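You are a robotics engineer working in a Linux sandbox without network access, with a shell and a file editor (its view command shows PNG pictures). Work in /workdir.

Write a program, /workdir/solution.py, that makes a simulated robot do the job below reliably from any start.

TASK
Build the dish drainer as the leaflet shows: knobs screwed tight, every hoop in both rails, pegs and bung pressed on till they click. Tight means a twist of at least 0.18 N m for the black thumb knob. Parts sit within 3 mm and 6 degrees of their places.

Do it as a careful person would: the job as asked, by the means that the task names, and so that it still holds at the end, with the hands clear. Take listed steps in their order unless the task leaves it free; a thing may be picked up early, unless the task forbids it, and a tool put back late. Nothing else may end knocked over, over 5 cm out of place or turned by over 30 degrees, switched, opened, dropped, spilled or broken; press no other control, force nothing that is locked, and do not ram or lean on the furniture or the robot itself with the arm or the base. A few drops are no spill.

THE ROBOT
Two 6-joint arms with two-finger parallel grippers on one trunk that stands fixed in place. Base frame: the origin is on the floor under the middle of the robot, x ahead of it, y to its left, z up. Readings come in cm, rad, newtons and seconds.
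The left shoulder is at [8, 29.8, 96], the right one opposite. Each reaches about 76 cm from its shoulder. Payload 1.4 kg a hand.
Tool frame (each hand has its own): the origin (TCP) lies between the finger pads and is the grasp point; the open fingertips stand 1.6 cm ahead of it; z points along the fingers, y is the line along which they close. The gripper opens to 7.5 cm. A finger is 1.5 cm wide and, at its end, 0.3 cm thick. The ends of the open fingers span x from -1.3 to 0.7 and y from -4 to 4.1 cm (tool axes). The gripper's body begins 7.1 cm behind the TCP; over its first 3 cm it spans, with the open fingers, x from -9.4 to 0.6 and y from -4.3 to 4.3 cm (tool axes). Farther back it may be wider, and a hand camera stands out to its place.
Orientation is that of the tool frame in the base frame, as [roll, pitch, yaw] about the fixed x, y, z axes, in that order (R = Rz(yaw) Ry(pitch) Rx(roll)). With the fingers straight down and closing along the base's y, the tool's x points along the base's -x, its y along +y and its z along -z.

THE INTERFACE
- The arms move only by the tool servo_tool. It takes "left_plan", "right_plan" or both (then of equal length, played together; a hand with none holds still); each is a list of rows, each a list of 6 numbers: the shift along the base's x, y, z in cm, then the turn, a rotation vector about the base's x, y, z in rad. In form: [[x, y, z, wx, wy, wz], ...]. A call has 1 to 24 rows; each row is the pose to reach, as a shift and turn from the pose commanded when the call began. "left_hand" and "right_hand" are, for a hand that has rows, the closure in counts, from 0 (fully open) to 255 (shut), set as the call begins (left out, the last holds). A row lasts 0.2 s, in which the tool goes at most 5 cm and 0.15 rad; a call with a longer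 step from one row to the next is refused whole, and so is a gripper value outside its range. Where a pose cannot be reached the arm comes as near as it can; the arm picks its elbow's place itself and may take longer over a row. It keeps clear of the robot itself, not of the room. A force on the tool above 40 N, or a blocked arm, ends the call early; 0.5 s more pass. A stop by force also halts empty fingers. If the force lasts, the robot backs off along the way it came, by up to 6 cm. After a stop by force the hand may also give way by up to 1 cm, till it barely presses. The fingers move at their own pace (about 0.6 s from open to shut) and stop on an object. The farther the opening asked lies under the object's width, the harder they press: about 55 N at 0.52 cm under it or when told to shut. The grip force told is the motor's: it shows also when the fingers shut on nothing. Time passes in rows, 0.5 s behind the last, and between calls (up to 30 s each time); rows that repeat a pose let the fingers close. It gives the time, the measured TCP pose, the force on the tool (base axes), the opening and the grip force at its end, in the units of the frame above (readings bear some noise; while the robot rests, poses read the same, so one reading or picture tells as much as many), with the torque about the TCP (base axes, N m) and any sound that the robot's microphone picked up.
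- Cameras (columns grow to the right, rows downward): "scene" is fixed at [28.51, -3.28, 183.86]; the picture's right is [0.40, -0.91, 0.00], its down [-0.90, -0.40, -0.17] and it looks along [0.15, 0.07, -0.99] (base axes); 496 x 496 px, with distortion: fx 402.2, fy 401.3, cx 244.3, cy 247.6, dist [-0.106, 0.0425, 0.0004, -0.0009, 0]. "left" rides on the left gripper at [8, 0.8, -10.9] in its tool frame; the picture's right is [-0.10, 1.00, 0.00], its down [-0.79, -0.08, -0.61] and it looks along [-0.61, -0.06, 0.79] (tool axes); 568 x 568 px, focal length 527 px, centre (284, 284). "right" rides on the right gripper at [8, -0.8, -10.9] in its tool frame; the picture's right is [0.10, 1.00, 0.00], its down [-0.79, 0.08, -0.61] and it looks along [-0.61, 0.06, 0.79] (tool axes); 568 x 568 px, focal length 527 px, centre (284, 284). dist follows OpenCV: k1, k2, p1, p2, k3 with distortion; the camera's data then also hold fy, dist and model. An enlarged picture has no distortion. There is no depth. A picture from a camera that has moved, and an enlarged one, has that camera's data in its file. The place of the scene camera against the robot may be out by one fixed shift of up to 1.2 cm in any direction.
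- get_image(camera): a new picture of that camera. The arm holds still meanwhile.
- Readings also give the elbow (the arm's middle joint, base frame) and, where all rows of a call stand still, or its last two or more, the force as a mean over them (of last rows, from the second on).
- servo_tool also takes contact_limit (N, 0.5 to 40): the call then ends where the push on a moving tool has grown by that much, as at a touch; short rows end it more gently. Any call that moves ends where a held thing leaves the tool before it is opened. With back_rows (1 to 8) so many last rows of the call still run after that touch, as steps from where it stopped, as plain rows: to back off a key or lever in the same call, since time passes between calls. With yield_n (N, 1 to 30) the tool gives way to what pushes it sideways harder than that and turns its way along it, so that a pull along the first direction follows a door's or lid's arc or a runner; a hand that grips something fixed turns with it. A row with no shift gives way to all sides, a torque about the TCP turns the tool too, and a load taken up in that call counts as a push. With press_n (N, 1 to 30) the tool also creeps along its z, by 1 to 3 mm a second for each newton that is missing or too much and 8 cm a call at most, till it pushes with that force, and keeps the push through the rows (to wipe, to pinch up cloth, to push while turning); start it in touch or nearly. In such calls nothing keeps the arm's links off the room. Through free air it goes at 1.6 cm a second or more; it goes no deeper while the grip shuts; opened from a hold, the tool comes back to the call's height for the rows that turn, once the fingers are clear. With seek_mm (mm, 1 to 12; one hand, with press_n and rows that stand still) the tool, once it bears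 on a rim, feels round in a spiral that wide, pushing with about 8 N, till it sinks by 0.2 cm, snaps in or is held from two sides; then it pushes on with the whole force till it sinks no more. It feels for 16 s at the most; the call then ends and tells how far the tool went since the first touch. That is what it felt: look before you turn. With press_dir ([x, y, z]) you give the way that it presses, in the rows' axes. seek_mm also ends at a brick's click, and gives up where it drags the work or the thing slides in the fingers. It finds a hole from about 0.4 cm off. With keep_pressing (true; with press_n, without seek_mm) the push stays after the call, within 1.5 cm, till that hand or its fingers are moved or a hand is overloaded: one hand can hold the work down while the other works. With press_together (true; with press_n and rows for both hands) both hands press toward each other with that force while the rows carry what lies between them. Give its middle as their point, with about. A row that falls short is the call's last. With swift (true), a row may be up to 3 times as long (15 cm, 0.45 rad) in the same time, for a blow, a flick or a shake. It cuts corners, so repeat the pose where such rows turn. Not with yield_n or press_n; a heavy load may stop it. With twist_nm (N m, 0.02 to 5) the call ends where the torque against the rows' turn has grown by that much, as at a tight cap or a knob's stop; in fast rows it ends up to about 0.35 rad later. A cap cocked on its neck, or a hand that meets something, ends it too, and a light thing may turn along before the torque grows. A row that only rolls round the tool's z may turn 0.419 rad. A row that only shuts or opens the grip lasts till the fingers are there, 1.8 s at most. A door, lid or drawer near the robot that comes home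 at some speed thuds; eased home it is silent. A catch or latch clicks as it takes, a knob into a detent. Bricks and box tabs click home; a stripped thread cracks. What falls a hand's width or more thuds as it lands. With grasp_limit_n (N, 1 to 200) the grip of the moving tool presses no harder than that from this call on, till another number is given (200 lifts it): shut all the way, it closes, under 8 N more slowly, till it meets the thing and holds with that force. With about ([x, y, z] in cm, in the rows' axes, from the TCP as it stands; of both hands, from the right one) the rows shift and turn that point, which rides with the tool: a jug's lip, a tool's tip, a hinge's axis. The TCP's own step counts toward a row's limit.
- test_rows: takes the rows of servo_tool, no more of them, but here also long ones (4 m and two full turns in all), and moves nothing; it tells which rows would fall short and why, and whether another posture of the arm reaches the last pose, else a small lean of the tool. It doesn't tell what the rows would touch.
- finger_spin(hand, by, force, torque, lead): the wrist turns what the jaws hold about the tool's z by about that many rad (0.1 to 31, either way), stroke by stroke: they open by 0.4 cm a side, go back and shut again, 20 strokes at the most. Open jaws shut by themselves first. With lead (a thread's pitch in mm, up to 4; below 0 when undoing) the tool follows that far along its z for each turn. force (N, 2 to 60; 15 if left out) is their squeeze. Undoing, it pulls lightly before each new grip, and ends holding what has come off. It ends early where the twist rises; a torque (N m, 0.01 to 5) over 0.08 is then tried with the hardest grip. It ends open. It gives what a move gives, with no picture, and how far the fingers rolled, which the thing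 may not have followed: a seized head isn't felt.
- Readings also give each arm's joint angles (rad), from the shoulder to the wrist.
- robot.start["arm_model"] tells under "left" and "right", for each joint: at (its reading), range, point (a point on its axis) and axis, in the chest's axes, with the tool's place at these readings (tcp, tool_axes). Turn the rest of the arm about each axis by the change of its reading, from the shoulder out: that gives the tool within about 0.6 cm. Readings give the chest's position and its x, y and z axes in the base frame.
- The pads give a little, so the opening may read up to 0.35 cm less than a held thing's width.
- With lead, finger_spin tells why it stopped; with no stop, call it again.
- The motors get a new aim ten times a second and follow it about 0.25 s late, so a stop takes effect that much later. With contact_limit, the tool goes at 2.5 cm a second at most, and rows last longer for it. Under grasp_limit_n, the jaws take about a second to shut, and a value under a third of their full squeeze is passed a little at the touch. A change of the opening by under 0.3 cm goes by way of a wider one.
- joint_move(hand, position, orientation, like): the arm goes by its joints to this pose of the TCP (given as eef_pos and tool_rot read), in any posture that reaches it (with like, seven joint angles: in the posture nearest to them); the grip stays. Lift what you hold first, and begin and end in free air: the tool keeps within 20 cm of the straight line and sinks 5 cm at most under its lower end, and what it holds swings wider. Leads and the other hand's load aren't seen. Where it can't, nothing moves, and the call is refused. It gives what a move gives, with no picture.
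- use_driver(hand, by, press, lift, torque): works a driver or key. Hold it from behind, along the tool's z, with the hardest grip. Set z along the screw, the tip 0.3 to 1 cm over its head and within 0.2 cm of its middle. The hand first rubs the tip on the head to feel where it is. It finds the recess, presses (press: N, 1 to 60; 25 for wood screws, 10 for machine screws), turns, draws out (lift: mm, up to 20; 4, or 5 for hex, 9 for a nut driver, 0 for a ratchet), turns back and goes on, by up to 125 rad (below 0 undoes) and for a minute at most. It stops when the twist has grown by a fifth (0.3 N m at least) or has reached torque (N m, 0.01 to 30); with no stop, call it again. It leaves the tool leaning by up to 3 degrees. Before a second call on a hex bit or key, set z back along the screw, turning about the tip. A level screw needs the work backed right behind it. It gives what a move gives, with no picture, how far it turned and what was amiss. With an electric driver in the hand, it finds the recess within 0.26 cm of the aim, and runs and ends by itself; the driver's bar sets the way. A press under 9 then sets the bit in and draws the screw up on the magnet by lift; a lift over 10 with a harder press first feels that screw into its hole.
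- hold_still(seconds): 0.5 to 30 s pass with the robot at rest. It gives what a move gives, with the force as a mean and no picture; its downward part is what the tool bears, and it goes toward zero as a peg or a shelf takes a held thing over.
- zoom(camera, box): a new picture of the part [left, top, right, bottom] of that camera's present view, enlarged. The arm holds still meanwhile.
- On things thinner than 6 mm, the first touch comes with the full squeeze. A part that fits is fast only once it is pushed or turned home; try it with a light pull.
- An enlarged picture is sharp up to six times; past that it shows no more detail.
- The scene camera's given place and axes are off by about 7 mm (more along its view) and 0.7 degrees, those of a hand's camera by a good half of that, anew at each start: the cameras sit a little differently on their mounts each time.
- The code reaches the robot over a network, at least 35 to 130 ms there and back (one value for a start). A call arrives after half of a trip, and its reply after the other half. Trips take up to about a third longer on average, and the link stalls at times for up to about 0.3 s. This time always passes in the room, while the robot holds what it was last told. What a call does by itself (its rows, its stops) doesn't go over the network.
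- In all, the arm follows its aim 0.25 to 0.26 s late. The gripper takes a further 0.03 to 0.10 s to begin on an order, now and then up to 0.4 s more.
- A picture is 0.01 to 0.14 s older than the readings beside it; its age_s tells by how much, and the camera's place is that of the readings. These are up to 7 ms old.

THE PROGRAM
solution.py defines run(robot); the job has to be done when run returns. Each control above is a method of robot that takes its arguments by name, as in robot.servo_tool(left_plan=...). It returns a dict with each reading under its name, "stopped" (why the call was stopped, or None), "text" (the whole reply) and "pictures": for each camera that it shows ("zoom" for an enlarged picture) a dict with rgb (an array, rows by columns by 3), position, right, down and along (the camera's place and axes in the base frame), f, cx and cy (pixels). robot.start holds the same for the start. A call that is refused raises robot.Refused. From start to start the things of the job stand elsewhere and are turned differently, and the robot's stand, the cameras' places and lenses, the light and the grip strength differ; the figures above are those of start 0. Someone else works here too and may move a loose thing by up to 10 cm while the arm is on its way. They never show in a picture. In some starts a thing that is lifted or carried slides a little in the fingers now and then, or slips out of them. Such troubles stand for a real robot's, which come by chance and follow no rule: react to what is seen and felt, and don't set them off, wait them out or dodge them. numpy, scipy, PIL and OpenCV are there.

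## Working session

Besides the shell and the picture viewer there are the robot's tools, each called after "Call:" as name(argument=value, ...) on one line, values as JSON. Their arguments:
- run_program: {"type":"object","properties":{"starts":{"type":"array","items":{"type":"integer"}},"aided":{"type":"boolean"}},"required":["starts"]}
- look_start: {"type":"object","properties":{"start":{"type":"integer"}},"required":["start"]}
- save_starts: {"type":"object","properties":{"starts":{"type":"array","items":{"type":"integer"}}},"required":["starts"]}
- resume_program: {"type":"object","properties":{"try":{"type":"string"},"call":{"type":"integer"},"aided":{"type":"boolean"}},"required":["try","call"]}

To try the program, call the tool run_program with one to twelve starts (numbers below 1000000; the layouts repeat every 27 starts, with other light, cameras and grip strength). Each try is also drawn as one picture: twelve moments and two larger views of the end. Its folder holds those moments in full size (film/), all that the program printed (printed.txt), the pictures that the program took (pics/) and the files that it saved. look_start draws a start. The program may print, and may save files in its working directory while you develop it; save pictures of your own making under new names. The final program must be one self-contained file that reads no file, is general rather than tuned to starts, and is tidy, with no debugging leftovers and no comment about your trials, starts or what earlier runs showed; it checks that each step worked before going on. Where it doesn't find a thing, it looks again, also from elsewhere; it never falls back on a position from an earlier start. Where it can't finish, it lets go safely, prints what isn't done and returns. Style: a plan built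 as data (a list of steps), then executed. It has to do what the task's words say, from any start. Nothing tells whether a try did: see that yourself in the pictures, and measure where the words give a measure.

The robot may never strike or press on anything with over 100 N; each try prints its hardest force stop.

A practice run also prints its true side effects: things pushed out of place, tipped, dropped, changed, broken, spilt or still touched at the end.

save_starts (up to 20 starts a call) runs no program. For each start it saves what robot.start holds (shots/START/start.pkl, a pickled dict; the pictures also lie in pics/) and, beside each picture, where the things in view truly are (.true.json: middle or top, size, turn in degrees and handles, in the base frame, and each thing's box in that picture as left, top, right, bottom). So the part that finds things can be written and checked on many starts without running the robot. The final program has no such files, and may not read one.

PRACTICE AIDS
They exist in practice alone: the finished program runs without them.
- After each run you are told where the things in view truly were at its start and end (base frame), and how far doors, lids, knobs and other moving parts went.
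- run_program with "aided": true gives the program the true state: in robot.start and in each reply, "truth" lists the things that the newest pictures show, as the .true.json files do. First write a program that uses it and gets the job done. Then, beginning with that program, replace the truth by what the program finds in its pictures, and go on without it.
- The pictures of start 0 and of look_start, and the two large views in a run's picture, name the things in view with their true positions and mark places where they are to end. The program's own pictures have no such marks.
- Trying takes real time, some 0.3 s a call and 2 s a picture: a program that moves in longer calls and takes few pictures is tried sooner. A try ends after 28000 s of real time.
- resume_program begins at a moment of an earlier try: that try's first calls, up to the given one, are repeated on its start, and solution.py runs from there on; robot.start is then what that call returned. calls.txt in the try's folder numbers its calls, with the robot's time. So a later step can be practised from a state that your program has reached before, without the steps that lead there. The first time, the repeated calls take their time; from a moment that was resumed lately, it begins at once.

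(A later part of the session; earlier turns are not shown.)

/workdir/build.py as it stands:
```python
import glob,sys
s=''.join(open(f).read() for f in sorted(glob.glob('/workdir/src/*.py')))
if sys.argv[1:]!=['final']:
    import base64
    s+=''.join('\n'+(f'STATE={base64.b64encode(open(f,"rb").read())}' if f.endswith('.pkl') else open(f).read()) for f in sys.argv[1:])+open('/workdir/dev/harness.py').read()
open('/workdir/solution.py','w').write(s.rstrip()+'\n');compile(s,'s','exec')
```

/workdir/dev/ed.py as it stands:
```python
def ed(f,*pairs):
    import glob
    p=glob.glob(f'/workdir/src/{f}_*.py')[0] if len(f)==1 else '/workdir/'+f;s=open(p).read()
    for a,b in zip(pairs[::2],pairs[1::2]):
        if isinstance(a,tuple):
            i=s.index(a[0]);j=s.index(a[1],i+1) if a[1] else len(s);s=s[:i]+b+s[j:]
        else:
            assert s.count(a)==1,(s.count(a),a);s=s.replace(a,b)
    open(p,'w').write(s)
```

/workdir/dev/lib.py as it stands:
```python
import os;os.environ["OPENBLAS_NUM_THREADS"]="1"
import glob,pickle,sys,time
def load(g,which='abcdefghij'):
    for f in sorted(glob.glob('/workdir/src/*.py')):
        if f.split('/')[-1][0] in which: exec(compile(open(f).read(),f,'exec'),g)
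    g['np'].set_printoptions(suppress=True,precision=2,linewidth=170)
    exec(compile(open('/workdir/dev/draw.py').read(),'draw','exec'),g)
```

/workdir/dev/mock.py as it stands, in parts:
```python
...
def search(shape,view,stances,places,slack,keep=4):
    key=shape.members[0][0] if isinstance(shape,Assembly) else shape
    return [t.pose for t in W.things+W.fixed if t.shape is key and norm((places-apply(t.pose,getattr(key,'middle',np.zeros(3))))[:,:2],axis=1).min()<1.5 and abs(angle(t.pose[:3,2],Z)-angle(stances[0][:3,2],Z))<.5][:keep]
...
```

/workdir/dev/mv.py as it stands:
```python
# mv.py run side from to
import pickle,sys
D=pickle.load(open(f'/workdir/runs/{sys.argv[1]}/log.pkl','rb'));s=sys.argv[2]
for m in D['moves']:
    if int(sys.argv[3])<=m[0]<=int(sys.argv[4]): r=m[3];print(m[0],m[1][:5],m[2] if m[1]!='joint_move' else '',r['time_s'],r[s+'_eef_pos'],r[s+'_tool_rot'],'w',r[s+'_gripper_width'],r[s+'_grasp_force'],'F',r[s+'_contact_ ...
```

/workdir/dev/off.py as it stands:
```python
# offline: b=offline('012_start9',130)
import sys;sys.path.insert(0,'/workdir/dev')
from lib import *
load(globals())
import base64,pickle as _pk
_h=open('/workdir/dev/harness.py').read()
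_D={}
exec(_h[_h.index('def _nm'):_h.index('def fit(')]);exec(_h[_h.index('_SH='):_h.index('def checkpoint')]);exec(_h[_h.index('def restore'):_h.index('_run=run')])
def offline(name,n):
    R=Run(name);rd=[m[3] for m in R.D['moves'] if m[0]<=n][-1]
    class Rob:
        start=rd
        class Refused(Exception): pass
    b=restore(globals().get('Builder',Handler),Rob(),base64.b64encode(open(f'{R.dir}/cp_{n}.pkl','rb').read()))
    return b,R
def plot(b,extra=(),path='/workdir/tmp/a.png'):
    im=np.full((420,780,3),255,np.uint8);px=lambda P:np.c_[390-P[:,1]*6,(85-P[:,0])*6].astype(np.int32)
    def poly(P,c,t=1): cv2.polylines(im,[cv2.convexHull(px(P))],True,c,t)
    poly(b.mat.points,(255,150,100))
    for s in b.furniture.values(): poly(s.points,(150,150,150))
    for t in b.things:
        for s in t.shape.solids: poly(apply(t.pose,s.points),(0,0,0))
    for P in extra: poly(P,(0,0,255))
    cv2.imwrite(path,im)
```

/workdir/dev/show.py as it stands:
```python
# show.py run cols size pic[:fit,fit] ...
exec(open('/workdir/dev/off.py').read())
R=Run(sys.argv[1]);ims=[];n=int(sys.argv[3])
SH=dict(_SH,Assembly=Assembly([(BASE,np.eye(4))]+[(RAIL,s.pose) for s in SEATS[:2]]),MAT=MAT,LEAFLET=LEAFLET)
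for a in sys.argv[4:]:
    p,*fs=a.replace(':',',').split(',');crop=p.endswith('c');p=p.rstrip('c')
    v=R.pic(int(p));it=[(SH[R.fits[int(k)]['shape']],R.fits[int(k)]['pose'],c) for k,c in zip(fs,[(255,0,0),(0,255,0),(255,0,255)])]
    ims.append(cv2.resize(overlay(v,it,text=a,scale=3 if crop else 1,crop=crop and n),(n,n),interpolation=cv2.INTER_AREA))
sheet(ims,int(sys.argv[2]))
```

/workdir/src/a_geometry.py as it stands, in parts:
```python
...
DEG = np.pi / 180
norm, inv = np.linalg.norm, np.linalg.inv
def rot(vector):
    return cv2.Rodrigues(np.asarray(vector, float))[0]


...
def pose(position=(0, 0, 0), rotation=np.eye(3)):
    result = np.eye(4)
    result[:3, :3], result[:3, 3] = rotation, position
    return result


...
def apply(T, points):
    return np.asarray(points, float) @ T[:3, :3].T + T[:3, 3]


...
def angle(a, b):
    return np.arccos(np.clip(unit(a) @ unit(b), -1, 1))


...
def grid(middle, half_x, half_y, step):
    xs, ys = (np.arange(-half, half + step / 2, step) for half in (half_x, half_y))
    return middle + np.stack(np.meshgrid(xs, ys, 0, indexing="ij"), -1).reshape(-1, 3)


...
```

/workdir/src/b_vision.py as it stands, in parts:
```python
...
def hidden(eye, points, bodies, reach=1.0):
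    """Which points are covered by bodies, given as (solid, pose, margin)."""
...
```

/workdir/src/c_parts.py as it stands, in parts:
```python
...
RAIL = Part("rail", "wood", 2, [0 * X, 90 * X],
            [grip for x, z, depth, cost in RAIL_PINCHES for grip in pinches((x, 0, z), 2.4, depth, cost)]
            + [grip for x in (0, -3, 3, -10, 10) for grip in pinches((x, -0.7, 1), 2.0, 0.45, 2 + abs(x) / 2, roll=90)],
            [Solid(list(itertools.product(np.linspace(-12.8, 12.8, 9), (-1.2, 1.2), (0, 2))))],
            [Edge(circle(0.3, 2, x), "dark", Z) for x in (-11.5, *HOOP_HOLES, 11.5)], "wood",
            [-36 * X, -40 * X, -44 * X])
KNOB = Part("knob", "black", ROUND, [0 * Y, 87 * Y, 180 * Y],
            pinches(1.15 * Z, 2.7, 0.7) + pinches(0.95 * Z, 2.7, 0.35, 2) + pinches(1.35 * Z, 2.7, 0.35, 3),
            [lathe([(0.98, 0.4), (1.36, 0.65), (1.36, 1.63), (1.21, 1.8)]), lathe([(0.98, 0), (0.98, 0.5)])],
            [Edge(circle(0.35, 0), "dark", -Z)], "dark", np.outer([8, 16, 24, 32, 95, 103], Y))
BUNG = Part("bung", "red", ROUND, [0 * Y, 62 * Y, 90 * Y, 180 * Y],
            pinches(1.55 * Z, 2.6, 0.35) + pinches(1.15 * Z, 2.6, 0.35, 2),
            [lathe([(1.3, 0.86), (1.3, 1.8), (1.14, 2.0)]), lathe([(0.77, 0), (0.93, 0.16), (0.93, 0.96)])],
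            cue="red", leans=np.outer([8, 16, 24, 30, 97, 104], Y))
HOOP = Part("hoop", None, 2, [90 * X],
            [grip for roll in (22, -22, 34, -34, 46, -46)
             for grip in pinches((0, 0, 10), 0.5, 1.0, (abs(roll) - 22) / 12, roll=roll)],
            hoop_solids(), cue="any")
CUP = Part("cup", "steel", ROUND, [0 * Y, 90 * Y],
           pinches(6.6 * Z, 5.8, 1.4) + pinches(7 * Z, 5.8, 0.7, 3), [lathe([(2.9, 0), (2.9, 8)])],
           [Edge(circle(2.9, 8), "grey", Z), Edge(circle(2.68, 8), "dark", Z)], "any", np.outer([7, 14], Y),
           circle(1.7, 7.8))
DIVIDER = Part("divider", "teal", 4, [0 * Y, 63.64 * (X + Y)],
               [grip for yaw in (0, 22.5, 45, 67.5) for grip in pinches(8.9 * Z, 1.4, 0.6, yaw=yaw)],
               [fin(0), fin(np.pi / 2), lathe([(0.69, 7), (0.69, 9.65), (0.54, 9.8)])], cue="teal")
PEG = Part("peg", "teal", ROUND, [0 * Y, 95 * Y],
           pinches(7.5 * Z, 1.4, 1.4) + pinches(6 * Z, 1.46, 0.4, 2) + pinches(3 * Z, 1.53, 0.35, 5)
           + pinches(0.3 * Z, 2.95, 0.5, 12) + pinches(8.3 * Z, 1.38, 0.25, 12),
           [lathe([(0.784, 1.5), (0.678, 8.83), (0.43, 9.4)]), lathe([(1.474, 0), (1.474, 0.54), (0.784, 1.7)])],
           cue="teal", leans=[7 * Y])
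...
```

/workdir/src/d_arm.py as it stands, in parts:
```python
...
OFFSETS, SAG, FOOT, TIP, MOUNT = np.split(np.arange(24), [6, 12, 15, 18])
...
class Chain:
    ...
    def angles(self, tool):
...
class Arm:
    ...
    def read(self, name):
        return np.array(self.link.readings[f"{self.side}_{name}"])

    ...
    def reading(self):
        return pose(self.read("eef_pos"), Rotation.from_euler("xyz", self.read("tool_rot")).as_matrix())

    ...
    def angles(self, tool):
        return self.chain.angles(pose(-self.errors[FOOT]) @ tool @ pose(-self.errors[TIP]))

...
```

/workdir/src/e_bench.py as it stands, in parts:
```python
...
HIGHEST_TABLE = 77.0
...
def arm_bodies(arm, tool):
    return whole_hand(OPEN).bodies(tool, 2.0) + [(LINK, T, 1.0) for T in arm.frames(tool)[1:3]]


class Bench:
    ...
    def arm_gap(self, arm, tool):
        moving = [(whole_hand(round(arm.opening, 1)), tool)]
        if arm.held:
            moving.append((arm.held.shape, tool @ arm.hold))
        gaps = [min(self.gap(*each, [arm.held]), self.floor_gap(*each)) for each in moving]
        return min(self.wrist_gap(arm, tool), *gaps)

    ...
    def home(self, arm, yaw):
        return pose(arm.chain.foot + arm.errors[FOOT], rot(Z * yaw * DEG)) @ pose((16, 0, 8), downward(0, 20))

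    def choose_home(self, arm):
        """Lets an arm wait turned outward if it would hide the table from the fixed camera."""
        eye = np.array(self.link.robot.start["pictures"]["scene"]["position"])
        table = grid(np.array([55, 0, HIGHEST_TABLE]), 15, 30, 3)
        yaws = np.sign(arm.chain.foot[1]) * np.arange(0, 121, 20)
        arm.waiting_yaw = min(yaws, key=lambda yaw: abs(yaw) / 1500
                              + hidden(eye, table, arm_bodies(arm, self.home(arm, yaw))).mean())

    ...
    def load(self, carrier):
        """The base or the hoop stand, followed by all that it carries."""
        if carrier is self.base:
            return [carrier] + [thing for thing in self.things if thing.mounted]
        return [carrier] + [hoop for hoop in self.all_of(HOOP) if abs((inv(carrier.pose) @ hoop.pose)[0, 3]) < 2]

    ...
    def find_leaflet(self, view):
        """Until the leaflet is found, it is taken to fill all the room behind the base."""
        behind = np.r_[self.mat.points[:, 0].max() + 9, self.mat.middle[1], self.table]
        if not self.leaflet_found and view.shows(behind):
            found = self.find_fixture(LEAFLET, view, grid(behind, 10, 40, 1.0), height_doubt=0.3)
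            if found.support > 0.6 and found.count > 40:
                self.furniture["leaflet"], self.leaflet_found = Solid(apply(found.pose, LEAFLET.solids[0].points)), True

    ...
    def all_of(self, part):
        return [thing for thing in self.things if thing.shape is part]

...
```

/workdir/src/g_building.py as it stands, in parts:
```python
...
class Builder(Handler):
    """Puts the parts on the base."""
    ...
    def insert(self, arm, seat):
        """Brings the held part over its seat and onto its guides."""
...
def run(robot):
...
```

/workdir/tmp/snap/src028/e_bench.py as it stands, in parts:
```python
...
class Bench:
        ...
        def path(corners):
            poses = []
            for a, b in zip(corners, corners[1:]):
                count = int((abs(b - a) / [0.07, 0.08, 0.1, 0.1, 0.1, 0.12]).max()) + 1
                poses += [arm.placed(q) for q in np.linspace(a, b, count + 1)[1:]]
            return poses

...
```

```bash
cd /workdir && cat > dev/inv.py <<'E'
# inv.py run...: inventory against the truth
import sys;sys.path.insert(0,'/workdir/dev')
from off import *
import re
N={'beech rail':RAIL,'wire hoop':HOOP,'cutlery cup':CUP,'cutlery divider':DIVIDER,'black thumb knob':KNOB,'glass peg':PEG}
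for name in sys.argv[1:]:
    log=open(f'runs/{name}/log.txt').read()
    b,R=offline(name,int(re.search(r'CHECKPOINT (\d+) find the parts',log)[1]))
    S={}
    last=int(re.search(r'CHECKPOINT (\d+) find the parts',log)[1])
    for c,p,T in R.D['truth']:
        if c>last: break
        for t in (T if isinstance(T,list) else sum([v if isinstance(v,list) else [v] for v in T.values()],[])):
            if 'centre' in t: S[(t['name'],*np.round(t['centre'][:2]))]=t
    base=[t for t in S.values() if 'base' in t['name']][0]
    Tb=pose([*base['centre'][:2],74.7],rot(Z*(base['yaw']+90)*DEG))@inv(b.base.pose)
    out=[];worst=0
    for t in S.values():
        part=N.get(t['name']) or (BUNG if 'bung' in t['name'] else None)
        if not part or not b.all_of(part): continue
        mid=lambda o:(lambda P:(P.min(0)+P.max(0))/2)(apply(Tb@o.pose,part.points))
        o=min(b.all_of(part),key=lambda o:norm(mid(o)-t['centre']));d=mid(o)-t['centre'];tl=angle(o.pose[:3,2],Z)/DEG
        worst=max(worst,norm(d))
        if norm(d)>1.2 or abs(tl-t['tilt'])>6: out.append(f"{part.name}{t['centre']} d={d} tilt {tl:.0f}/{t['tilt']}")
    s=[float(x) for x in re.findall(r'find_fingers.* s=([\d.]+)',log)]
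    print(name,len(S),'worst',round(worst,1),'refuted',log.count('-> False'),'surveys',log.count('SURVEY'),'leaflet',getattr(b,'leaflet_found',None),out)
E
python dev/inv.py $(cd runs; ls -d 041_*)
```

```text
041_start204 16 worst 0.5 refuted 1 surveys 2 leaflet True []
041_start213 16 worst 0.6 refuted 1 surveys 2 leaflet True []
041_start214 21 worst 0.6 refuted 0 surveys 3 leaflet True []
041_start221 17 worst 0.4 refuted 0 surveys 1 leaflet True []
041_start222 18 worst 0.5 refuted 0 surveys 3 leaflet True []
041_start224 16 worst 0.5 refuted 0 surveys 2 leaflet True []
041_start225 17 worst 34.9 refuted 0 surveys 7 leaflet True ['rail[31.4, 9.3, 75.7] d=[ 5.88 -0.13 -0.1 ] tilt 2/0', 'knob[27.1, -41.4, 74.9] d=[17.44 -6.99 -0.06] tilt 0/0', 'knob[28.8, -17.3, 75.6] d=[ 15.74 -31.09  -0.76] tilt 0/0', 'knob[38.9, -20.8, 75.6] d=[  5.64 -27.59  -0.76] tilt 0/0', 'peg[33.9, -11.0, 79.4] d=[ 11.79 -25.65   0.02] tilt 1/0']
041_start227 16 worst 0.6 refuted 0 surveys 2 leaflet True []
041_start233 19 worst 0.4 refuted 0 surveys 1 leaflet True ['knob[30.1, -27.2, 75.6] d=[-0.01  0.28  0.08] tilt 6/0']
041_start246 16 worst 0.5 refuted 0 surveys 1 leaflet True []
041_start250 17 worst 0.6 refuted 0 surveys 2 leaflet True []
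041_start259 16 worst 1.1 refuted 0 surveys 2 leaflet True []
```

```bash
cd /workdir && python dev/mv.py 041_start225 right 0 12 | cut -c1-200;python dev/mv.py 041_start225 right 88 100 | cut -c1-200; cat > tmp/m7.py <<'E'
import sys;sys.path.insert(0,'/workdir/dev')
from off import *
b,R=offline('041_start225',153)
for k,s in b.furniture.items(): print(k,s.points.min(0),s.points.max(0))
for arm in b.arms:
    print(arm.side,arm.waiting_yaw,arm.errors[OFFSETS]/DEG,arm.errors[SAG]/DEG,arm.errors[FOOT]);print(arm.chain.limits.T)
    for yaw in np.sign(arm.chain.foot[1])*np.arange(0,121,20):
        eye = np.array(b.link.robot.start["pictures"]["scene"]["position"])
        table = grid(np.array([55, 0, HIGHEST_TABLE]), 15, 30, 3)
        print(yaw,round(b.arm_gap(arm,b.home(arm,yaw)),1),arm.angles(b.home(arm,yaw)),hidden(eye, table, arm_bodies(arm, b.home(arm, yaw))).mean().round(3))
print(eye)
E
python tmp/m7.py; for r in runs/03[3-7]_* runs/041*; do python - $r <<'E'
import sys,pickle,glob
f=sorted(glob.glob(sys.argv[1]+'/cp_*.pkl'))[0];c=pickle.load(open(f,'rb'));y=[int(a['waiting_yaw']) for a in c['arms']]
if any(y): print(sys.argv[1],y,c['furn']['wall'][:,1].max().round(),end='; ')
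E
done; python dev/show.py 041_start225 2 500 0 27
```

```text
1 joint  0.8 [30.67, -13.62, 100.81] [3.142, 0.009, -3.135] w 7.49 0.1 F [-1.0, 0.1, 0.5]  
2 servo {} 3.6 [30.66, -13.61, 100.81] [3.142, 0.009, -3.135] w 7.49 0.0 F [-0.8, 0.0, -0.5]  
3 joint  4.4 [30.67, -13.61, 100.81] [3.142, 0.009, -3.135] w 7.49 0.0 F [-1.0, -0.9, -1.5]  
4 servo {} 9.7 [16.39, -46.85, 104.63] [3.101, 0.237, 1.915] w 7.49 0.1 F [1.4, -2.7, 4.0]  
5 servo {} 12.5 [3.41, -45.67, 104.06] [3.135, 0.347, 1.393] w 7.49 0.1 F [1.1, -1.7, 3.0]  
9 servo {'left_hand': 0} 16.2 [3.4, -45.66, 104.05] [3.135, 0.347, 1.394] w 7.49 0.1 F [1.1, -0.7, 2.8]  
10 joint  17.0 [3.4, -45.66, 104.04] [3.135, 0.347, 1.394] w 7.49 0.0 F [0.9, -1.1, 2.5]  
11 servo {} 21.1 [3.4, -45.65, 104.03] [3.135, 0.347, 1.394] w 7.49 0.1 F [0.6, -1.9, 1.5]  
88 servo {'right_hand': 85} 203.4 [39.86, -11.95, 92.27] [2.6, -0.044, 2.51] w 4.96 0.0 F [-2.8, -0.2, -3.1]  
89 servo {} 207.4 [33.05, -12.06, 91.59] [3.133, 0.489, -2.953] w 4.96 0.1 F [4.9, 1.9, 0.6]  
91 servo {'right_hand': 221} 210.0 [33.02, -12.1, 91.56] [3.136, 0.488, -2.948] w 0.91 0.1 F [2.5, 1.8, 0.1]  
92 servo {} 214.1 [47.6, -4.13, 92.6] [2.888, -0.264, 2.356] w 0.91 0.2 F [-10.5, -3.9, -2.1]  
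94 servo {'right_hand': 0} 216.4 [47.6, -4.09, 92.63] [2.89, -0.269, 2.351] w 7.48 0.0 F [-11.5, -3.4, -3.0]  
95 servo {} 222.5 [16.6, -16.76, 142.24] [1.665, 0.367, 2.257] w 7.48 0.0 F [0.0, 0.5, -2.4]  
96 joint  253.3 [16.47, -16.7, 142.18] [1.67, 0.367, 2.265] w 7.48 0.2 F [-0.3, 0.1, -3.3]  
97 servo {} 254.3 [14.23, -16.91, 140.26] [1.74, 0.317, 2.331] w 7.48 0.0 F [0.6, 0.2, 2.9]  
98 joint  257.1 [14.52, -17.11, 140.24] [1.742, 0.311, 2.304] w 7.48 0.0 F [0.6, -0.5, 3.7]  
99 servo {} 262.4 [15.41, -7.22, 138.03] [1.646, 0.366, 2.599] w 7.48 0.0 F [0.1, 0.3, 0.0]  
100 servo {} 267.8 [26.41, -42.14, 120.13] [2.517, 0.768, 1.674] w 7.48 0.1 F [1.3, 0.9, 3.6]  
platform [-28.42 -45.21  -0.43] [18.08 44.79 89.57]
shoulders [-28.42 -37.21  -0.43] [ 14.08  36.79 100.57]
leaflet [ 67.22 -14.72  74.55] [ 87.25  28.8  100.85]
wall [ -50.   -136.19    0.  ] [150.   -54.69 200.  ]
left 0.0 [ 0.45 -0.92  0.02  1.12  0.85  0.35] [-0.    0.32  0.05  0.54  0.01  0.08] [ 0.68 -0.22 -0.09]
[[-3.02 -1.54  0.3  -1.3  -1.54 -2.06]
 [ 2.58  2.06  2.81  1.78  1.54  2.06]]
0.0 3.0 [-0.   -0.53  1.73  1.59 -0.   -0.  ] 0.0
20.0 3.0 [ 0.35 -0.53  1.73  1.59 -0.   -0.  ] 0.0
40.0 3.0 [ 0.7  -0.53  1.73  1.59 -0.   -0.  ] 0.0
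60.0 3.0 [ 1.05 -0.53  1.73  1.59 -0.   -0.  ] 0.0
80.0 3.0 [ 1.4  -0.53  1.73  1.59 -0.   -0.  ] 0.0
100.0 3.0 [ 1.74 -0.53  1.73  1.59 -0.   -0.  ] 0.0
120.0 3.0 [ 2.09 -0.53  1.73  1.59 -0.   -0.  ] 0.0
right -100.0 [ 0.11 -1.09 -1.1   6.26  0.34 -2.22] [0.   0.51 0.37 0.92 0.39 0.03] [ 2.48 -0.2  -0.78]
[[-2.58 -1.54  0.3  -1.3  -1.54 -2.06]
 [ 3.02  2.06  2.81  1.78  1.54  2.06]]
-0.0 3.0 [ 0.   -0.53  1.74  1.59  0.    0.  ] 0.528
-20.0 3.0 [-0.35 -0.53  1.74  1.59  0.    0.  ] 0.437
-40.0 3.0 [-0.7  -0.53  1.74  1.59  0.    0.  ] 0.333
-60.0 0.6 [-1.05 -0.53  1.74  1.59  0.    0.  ] 0.251
-80.0 -1.1 [-1.4  -0.53  1.74  1.59  0.    0.  ] 0.156
-100.0 -1.1 [-1.74 -0.53  1.74  1.59  0.    0.  ] 0.121
-120.0 0.6 [-2.09 -0.53  1.74  1.59  0.    0.  ] 0.126
[-22.27 -57.06 190.12]
runs/033_start108 [60, 0] -48.0; runs/033_start70 [100, 0] -60.0; runs/034_start117 [80, 0] -54.0; runs/037_start171 [0, -20] -58.0; runs/037_start78 [60, 0] -46.0; runs/041_start214 [100, 0] -66.0; runs/041_start221 [60, 0] -59.0; runs/041_start222 [60, 0] -62.0; runs/041_start225 [0, -100] -55.0; runs/041_start227 [100, 0] -53.0; runs/041_start250 [40, 0] -54.0; 
```

View /workdir/tmp/a.png

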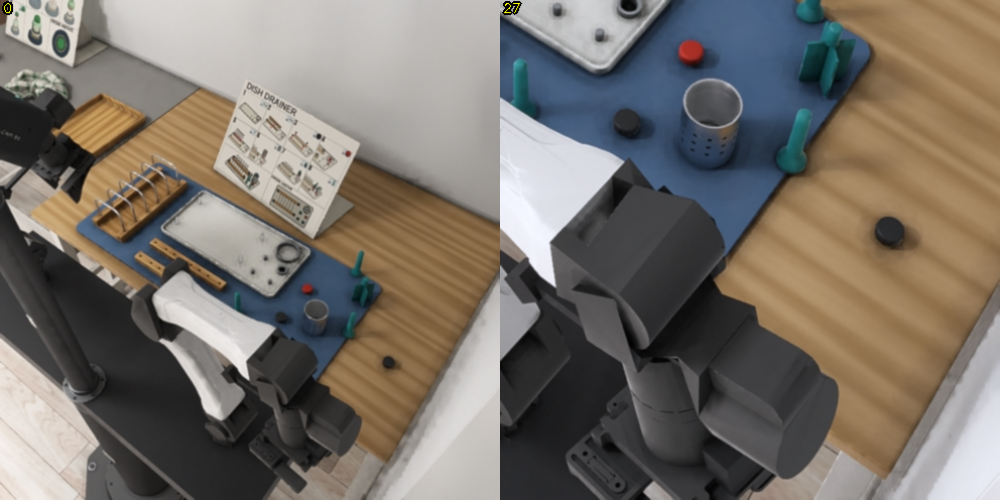

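```bash
cd /workdir && cat > tmp/e4.py <<'E'
import sys;sys.path.insert(0,'/workdir/dev')
from ed import ed
ed('e',('''    def choose_home''','''    def park'''),
'''    def choose_home(self, arm, most):
        """Lets an arm wait turned to the left, away from the wall, if it hides the table from the fixed camera."""
        eye = np.array(self.link.robot.start["pictures"]["scene"]["position"])
        table = grid(np.array([55, 0, HIGHEST_TABLE]), 15, 30, 3)
        arm.waiting_yaw = min(range(0, most + 1, 20), key=lambda yaw: 0.08 * yaw / most
                              + hidden(eye, table, arm_bodies(arm, self.home(arm, yaw))).mean())

''',
'''            corners, poses = [arm.angles(start), first, *middle, last, arm.angles(goal)], []
''','''            if middle and arm.chain.outreach(*middle) < 9:
                continue
            corners, poses = [arm.angles(start), first, *middle, last, arm.angles(goal)], []
''')
ed('d','''    def room(self, q):
        """How far''','''    def outreach(self, q):
        """How far the wrist is ahead of the first joint's axis."""
        return self.lengths[0] + self.lengths[1:] @ np.sin(np.cumsum(q[1:4]))

    def room(self, q):
        """How far''')
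ed('g','''        for arm in self.arms:
            self.choose_home(arm)
''','''        left, right = self.arms
        self.choose_home(left, 120)
        self.choose_home(right, 60)
''','''        self.find_leaflet(self.whole_scene)
''','''        self.find_leaflet(self.whole_scene)
        right.waiting_yaw = 0
''')
E
python tmp/e4.py; cat > tmp/m8.py <<'E'
import sys;sys.path.insert(0,'/workdir/dev')
from off import *
for s in range(200,260):
    class Rob: start=pickle.load(open(f'shots/{s}/start.pkl','rb'))
    b=Builder(Rob());l,r=b.arms;b.choose_home(l,120);b.choose_home(r,60)
    eye = np.array(b.link.robot.start["pictures"]["scene"]["position"]);table = grid(np.array([55, 0, HIGHEST_TABLE]), 15, 30, 3)
    h=lambda a,y:hidden(eye, table, arm_bodies(a, b.home(a, y))).mean().round(2)
    if l.waiting_yaw or r.waiting_yaw or h(r,0)>.1: print(s,eye.round(),l.waiting_yaw,r.waiting_yaw,h(l,l.waiting_yaw),[float(h(r,y)) for y in (0,20,40,60,80,100)],l.reading[:3,3],r.reading[:3,3])
print(r.chain.outreach(r.angles(b.home(r,0))),b.arm_gap(r,b.home(r,60)))
E
python tmp/m8.py
```

```text
210 [  5.  26. 216.] 20 0 0.0 [0.0, 0.0, 0.0, 0.0, 0.0, 0.0] [ 27.6   43.86 100.09] [ 24.13 -48.04  96.13]
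214 [-35. 163. 195.] 100 0 0.0 [0.0, 0.0, 0.0, 0.0, 0.0, 0.0] [26.77  6.1  99.61] [ 26.2  -58.41  96.31]
219 [ -6.   7. 211.] 20 0 0.0 [0.0, 0.01, 0.01, 0.0, 0.0, 0.0] [32.47 22.78 96.2 ] [ 28.7  -42.31  96.11]
221 [ 12. 105. 155.] 60 0 0.0 [0.0, 0.0, 0.0, 0.0, 0.0, 0.0] [ 30.76  12.94 100.73] [ 25.93 -45.9   96.21]
222 [  7. 131. 176.] 60 0 0.0 [0.0, 0.0, 0.0, 0.0, 0.0, 0.0] [ 26.12   8.63 101.62] [ 33.98 -20.2   96.24]
225 [-22. -57. 190.] 0 60 0.0 [0.49, 0.44, 0.35, 0.25, 0.16, 0.06] [ 25.75  46.02 101.13] [ 30.67 -13.61 100.81]
227 [  9.  77. 123.] 100 0 0.0 [0.0, 0.0, 0.0, 0.0, 0.0, 0.0] [35.56 17.51 96.23] [ 25.64  -9.4  101.82]
238 [-10.  56. 194.] 80 0 0.0 [0.0, 0.0, 0.0, 0.0, 0.0, 0.0] [30.51 13.95 96.24] [ 27.6  -43.92  96.13]
245 [  3.  57. 197.] 40 0 0.01 [0.0, 0.0, 0.0, 0.0, 0.0, 0.0] [35.27 17.94 96.23] [ 26.93 -45.22  99.25]
250 [ 16.  52. 169.] 40 0 0.0 [0.0, 0.0, 0.0, 0.0, 0.0, 0.0] [30.7  13.05 96.36] [ 30.79 -12.97 100.85]
253 [ -3.  25. 212.] 20 0 0.0 [0.0, 0.0, 0.0, 0.0, 0.0, 0.0] [31.   24.61 96.21] [ 28.58 -41.83  96.  ]
255 [ -4.  19. 210.] 20 0 0.0 [0.0, 0.0, 0.0, 0.0, 0.0, 0.0] [28.3  17.77 99.79] [ 28.11 -43.37 101.35]
14.444618221842514 1.3252211307799513
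```

```bash
cd /workdir && python build.py && mkdir -p tmp/snap && cp -r src tmp/snap/src042 && wc -l solution.py src/*.py && ls runs | tail -15 && df -h /workdir | tail -1
```

```text
  2549 solution.py
   157 src/a_geometry.py
   285 src/b_vision.py
   245 src/c_parts.py
   249 src/d_arm.py
   498 src/e_bench.py
   557 src/f_handling.py
   441 src/g_building.py
  4981 total
037_start52
037_start78
037_start79
041_start204
041_start213
041_start214
041_start221
041_start222
041_start224
041_start225
041_start227
041_start233
041_start246
041_start250
041_start259
/dev/vda        252G   13G   69G  16% /
```

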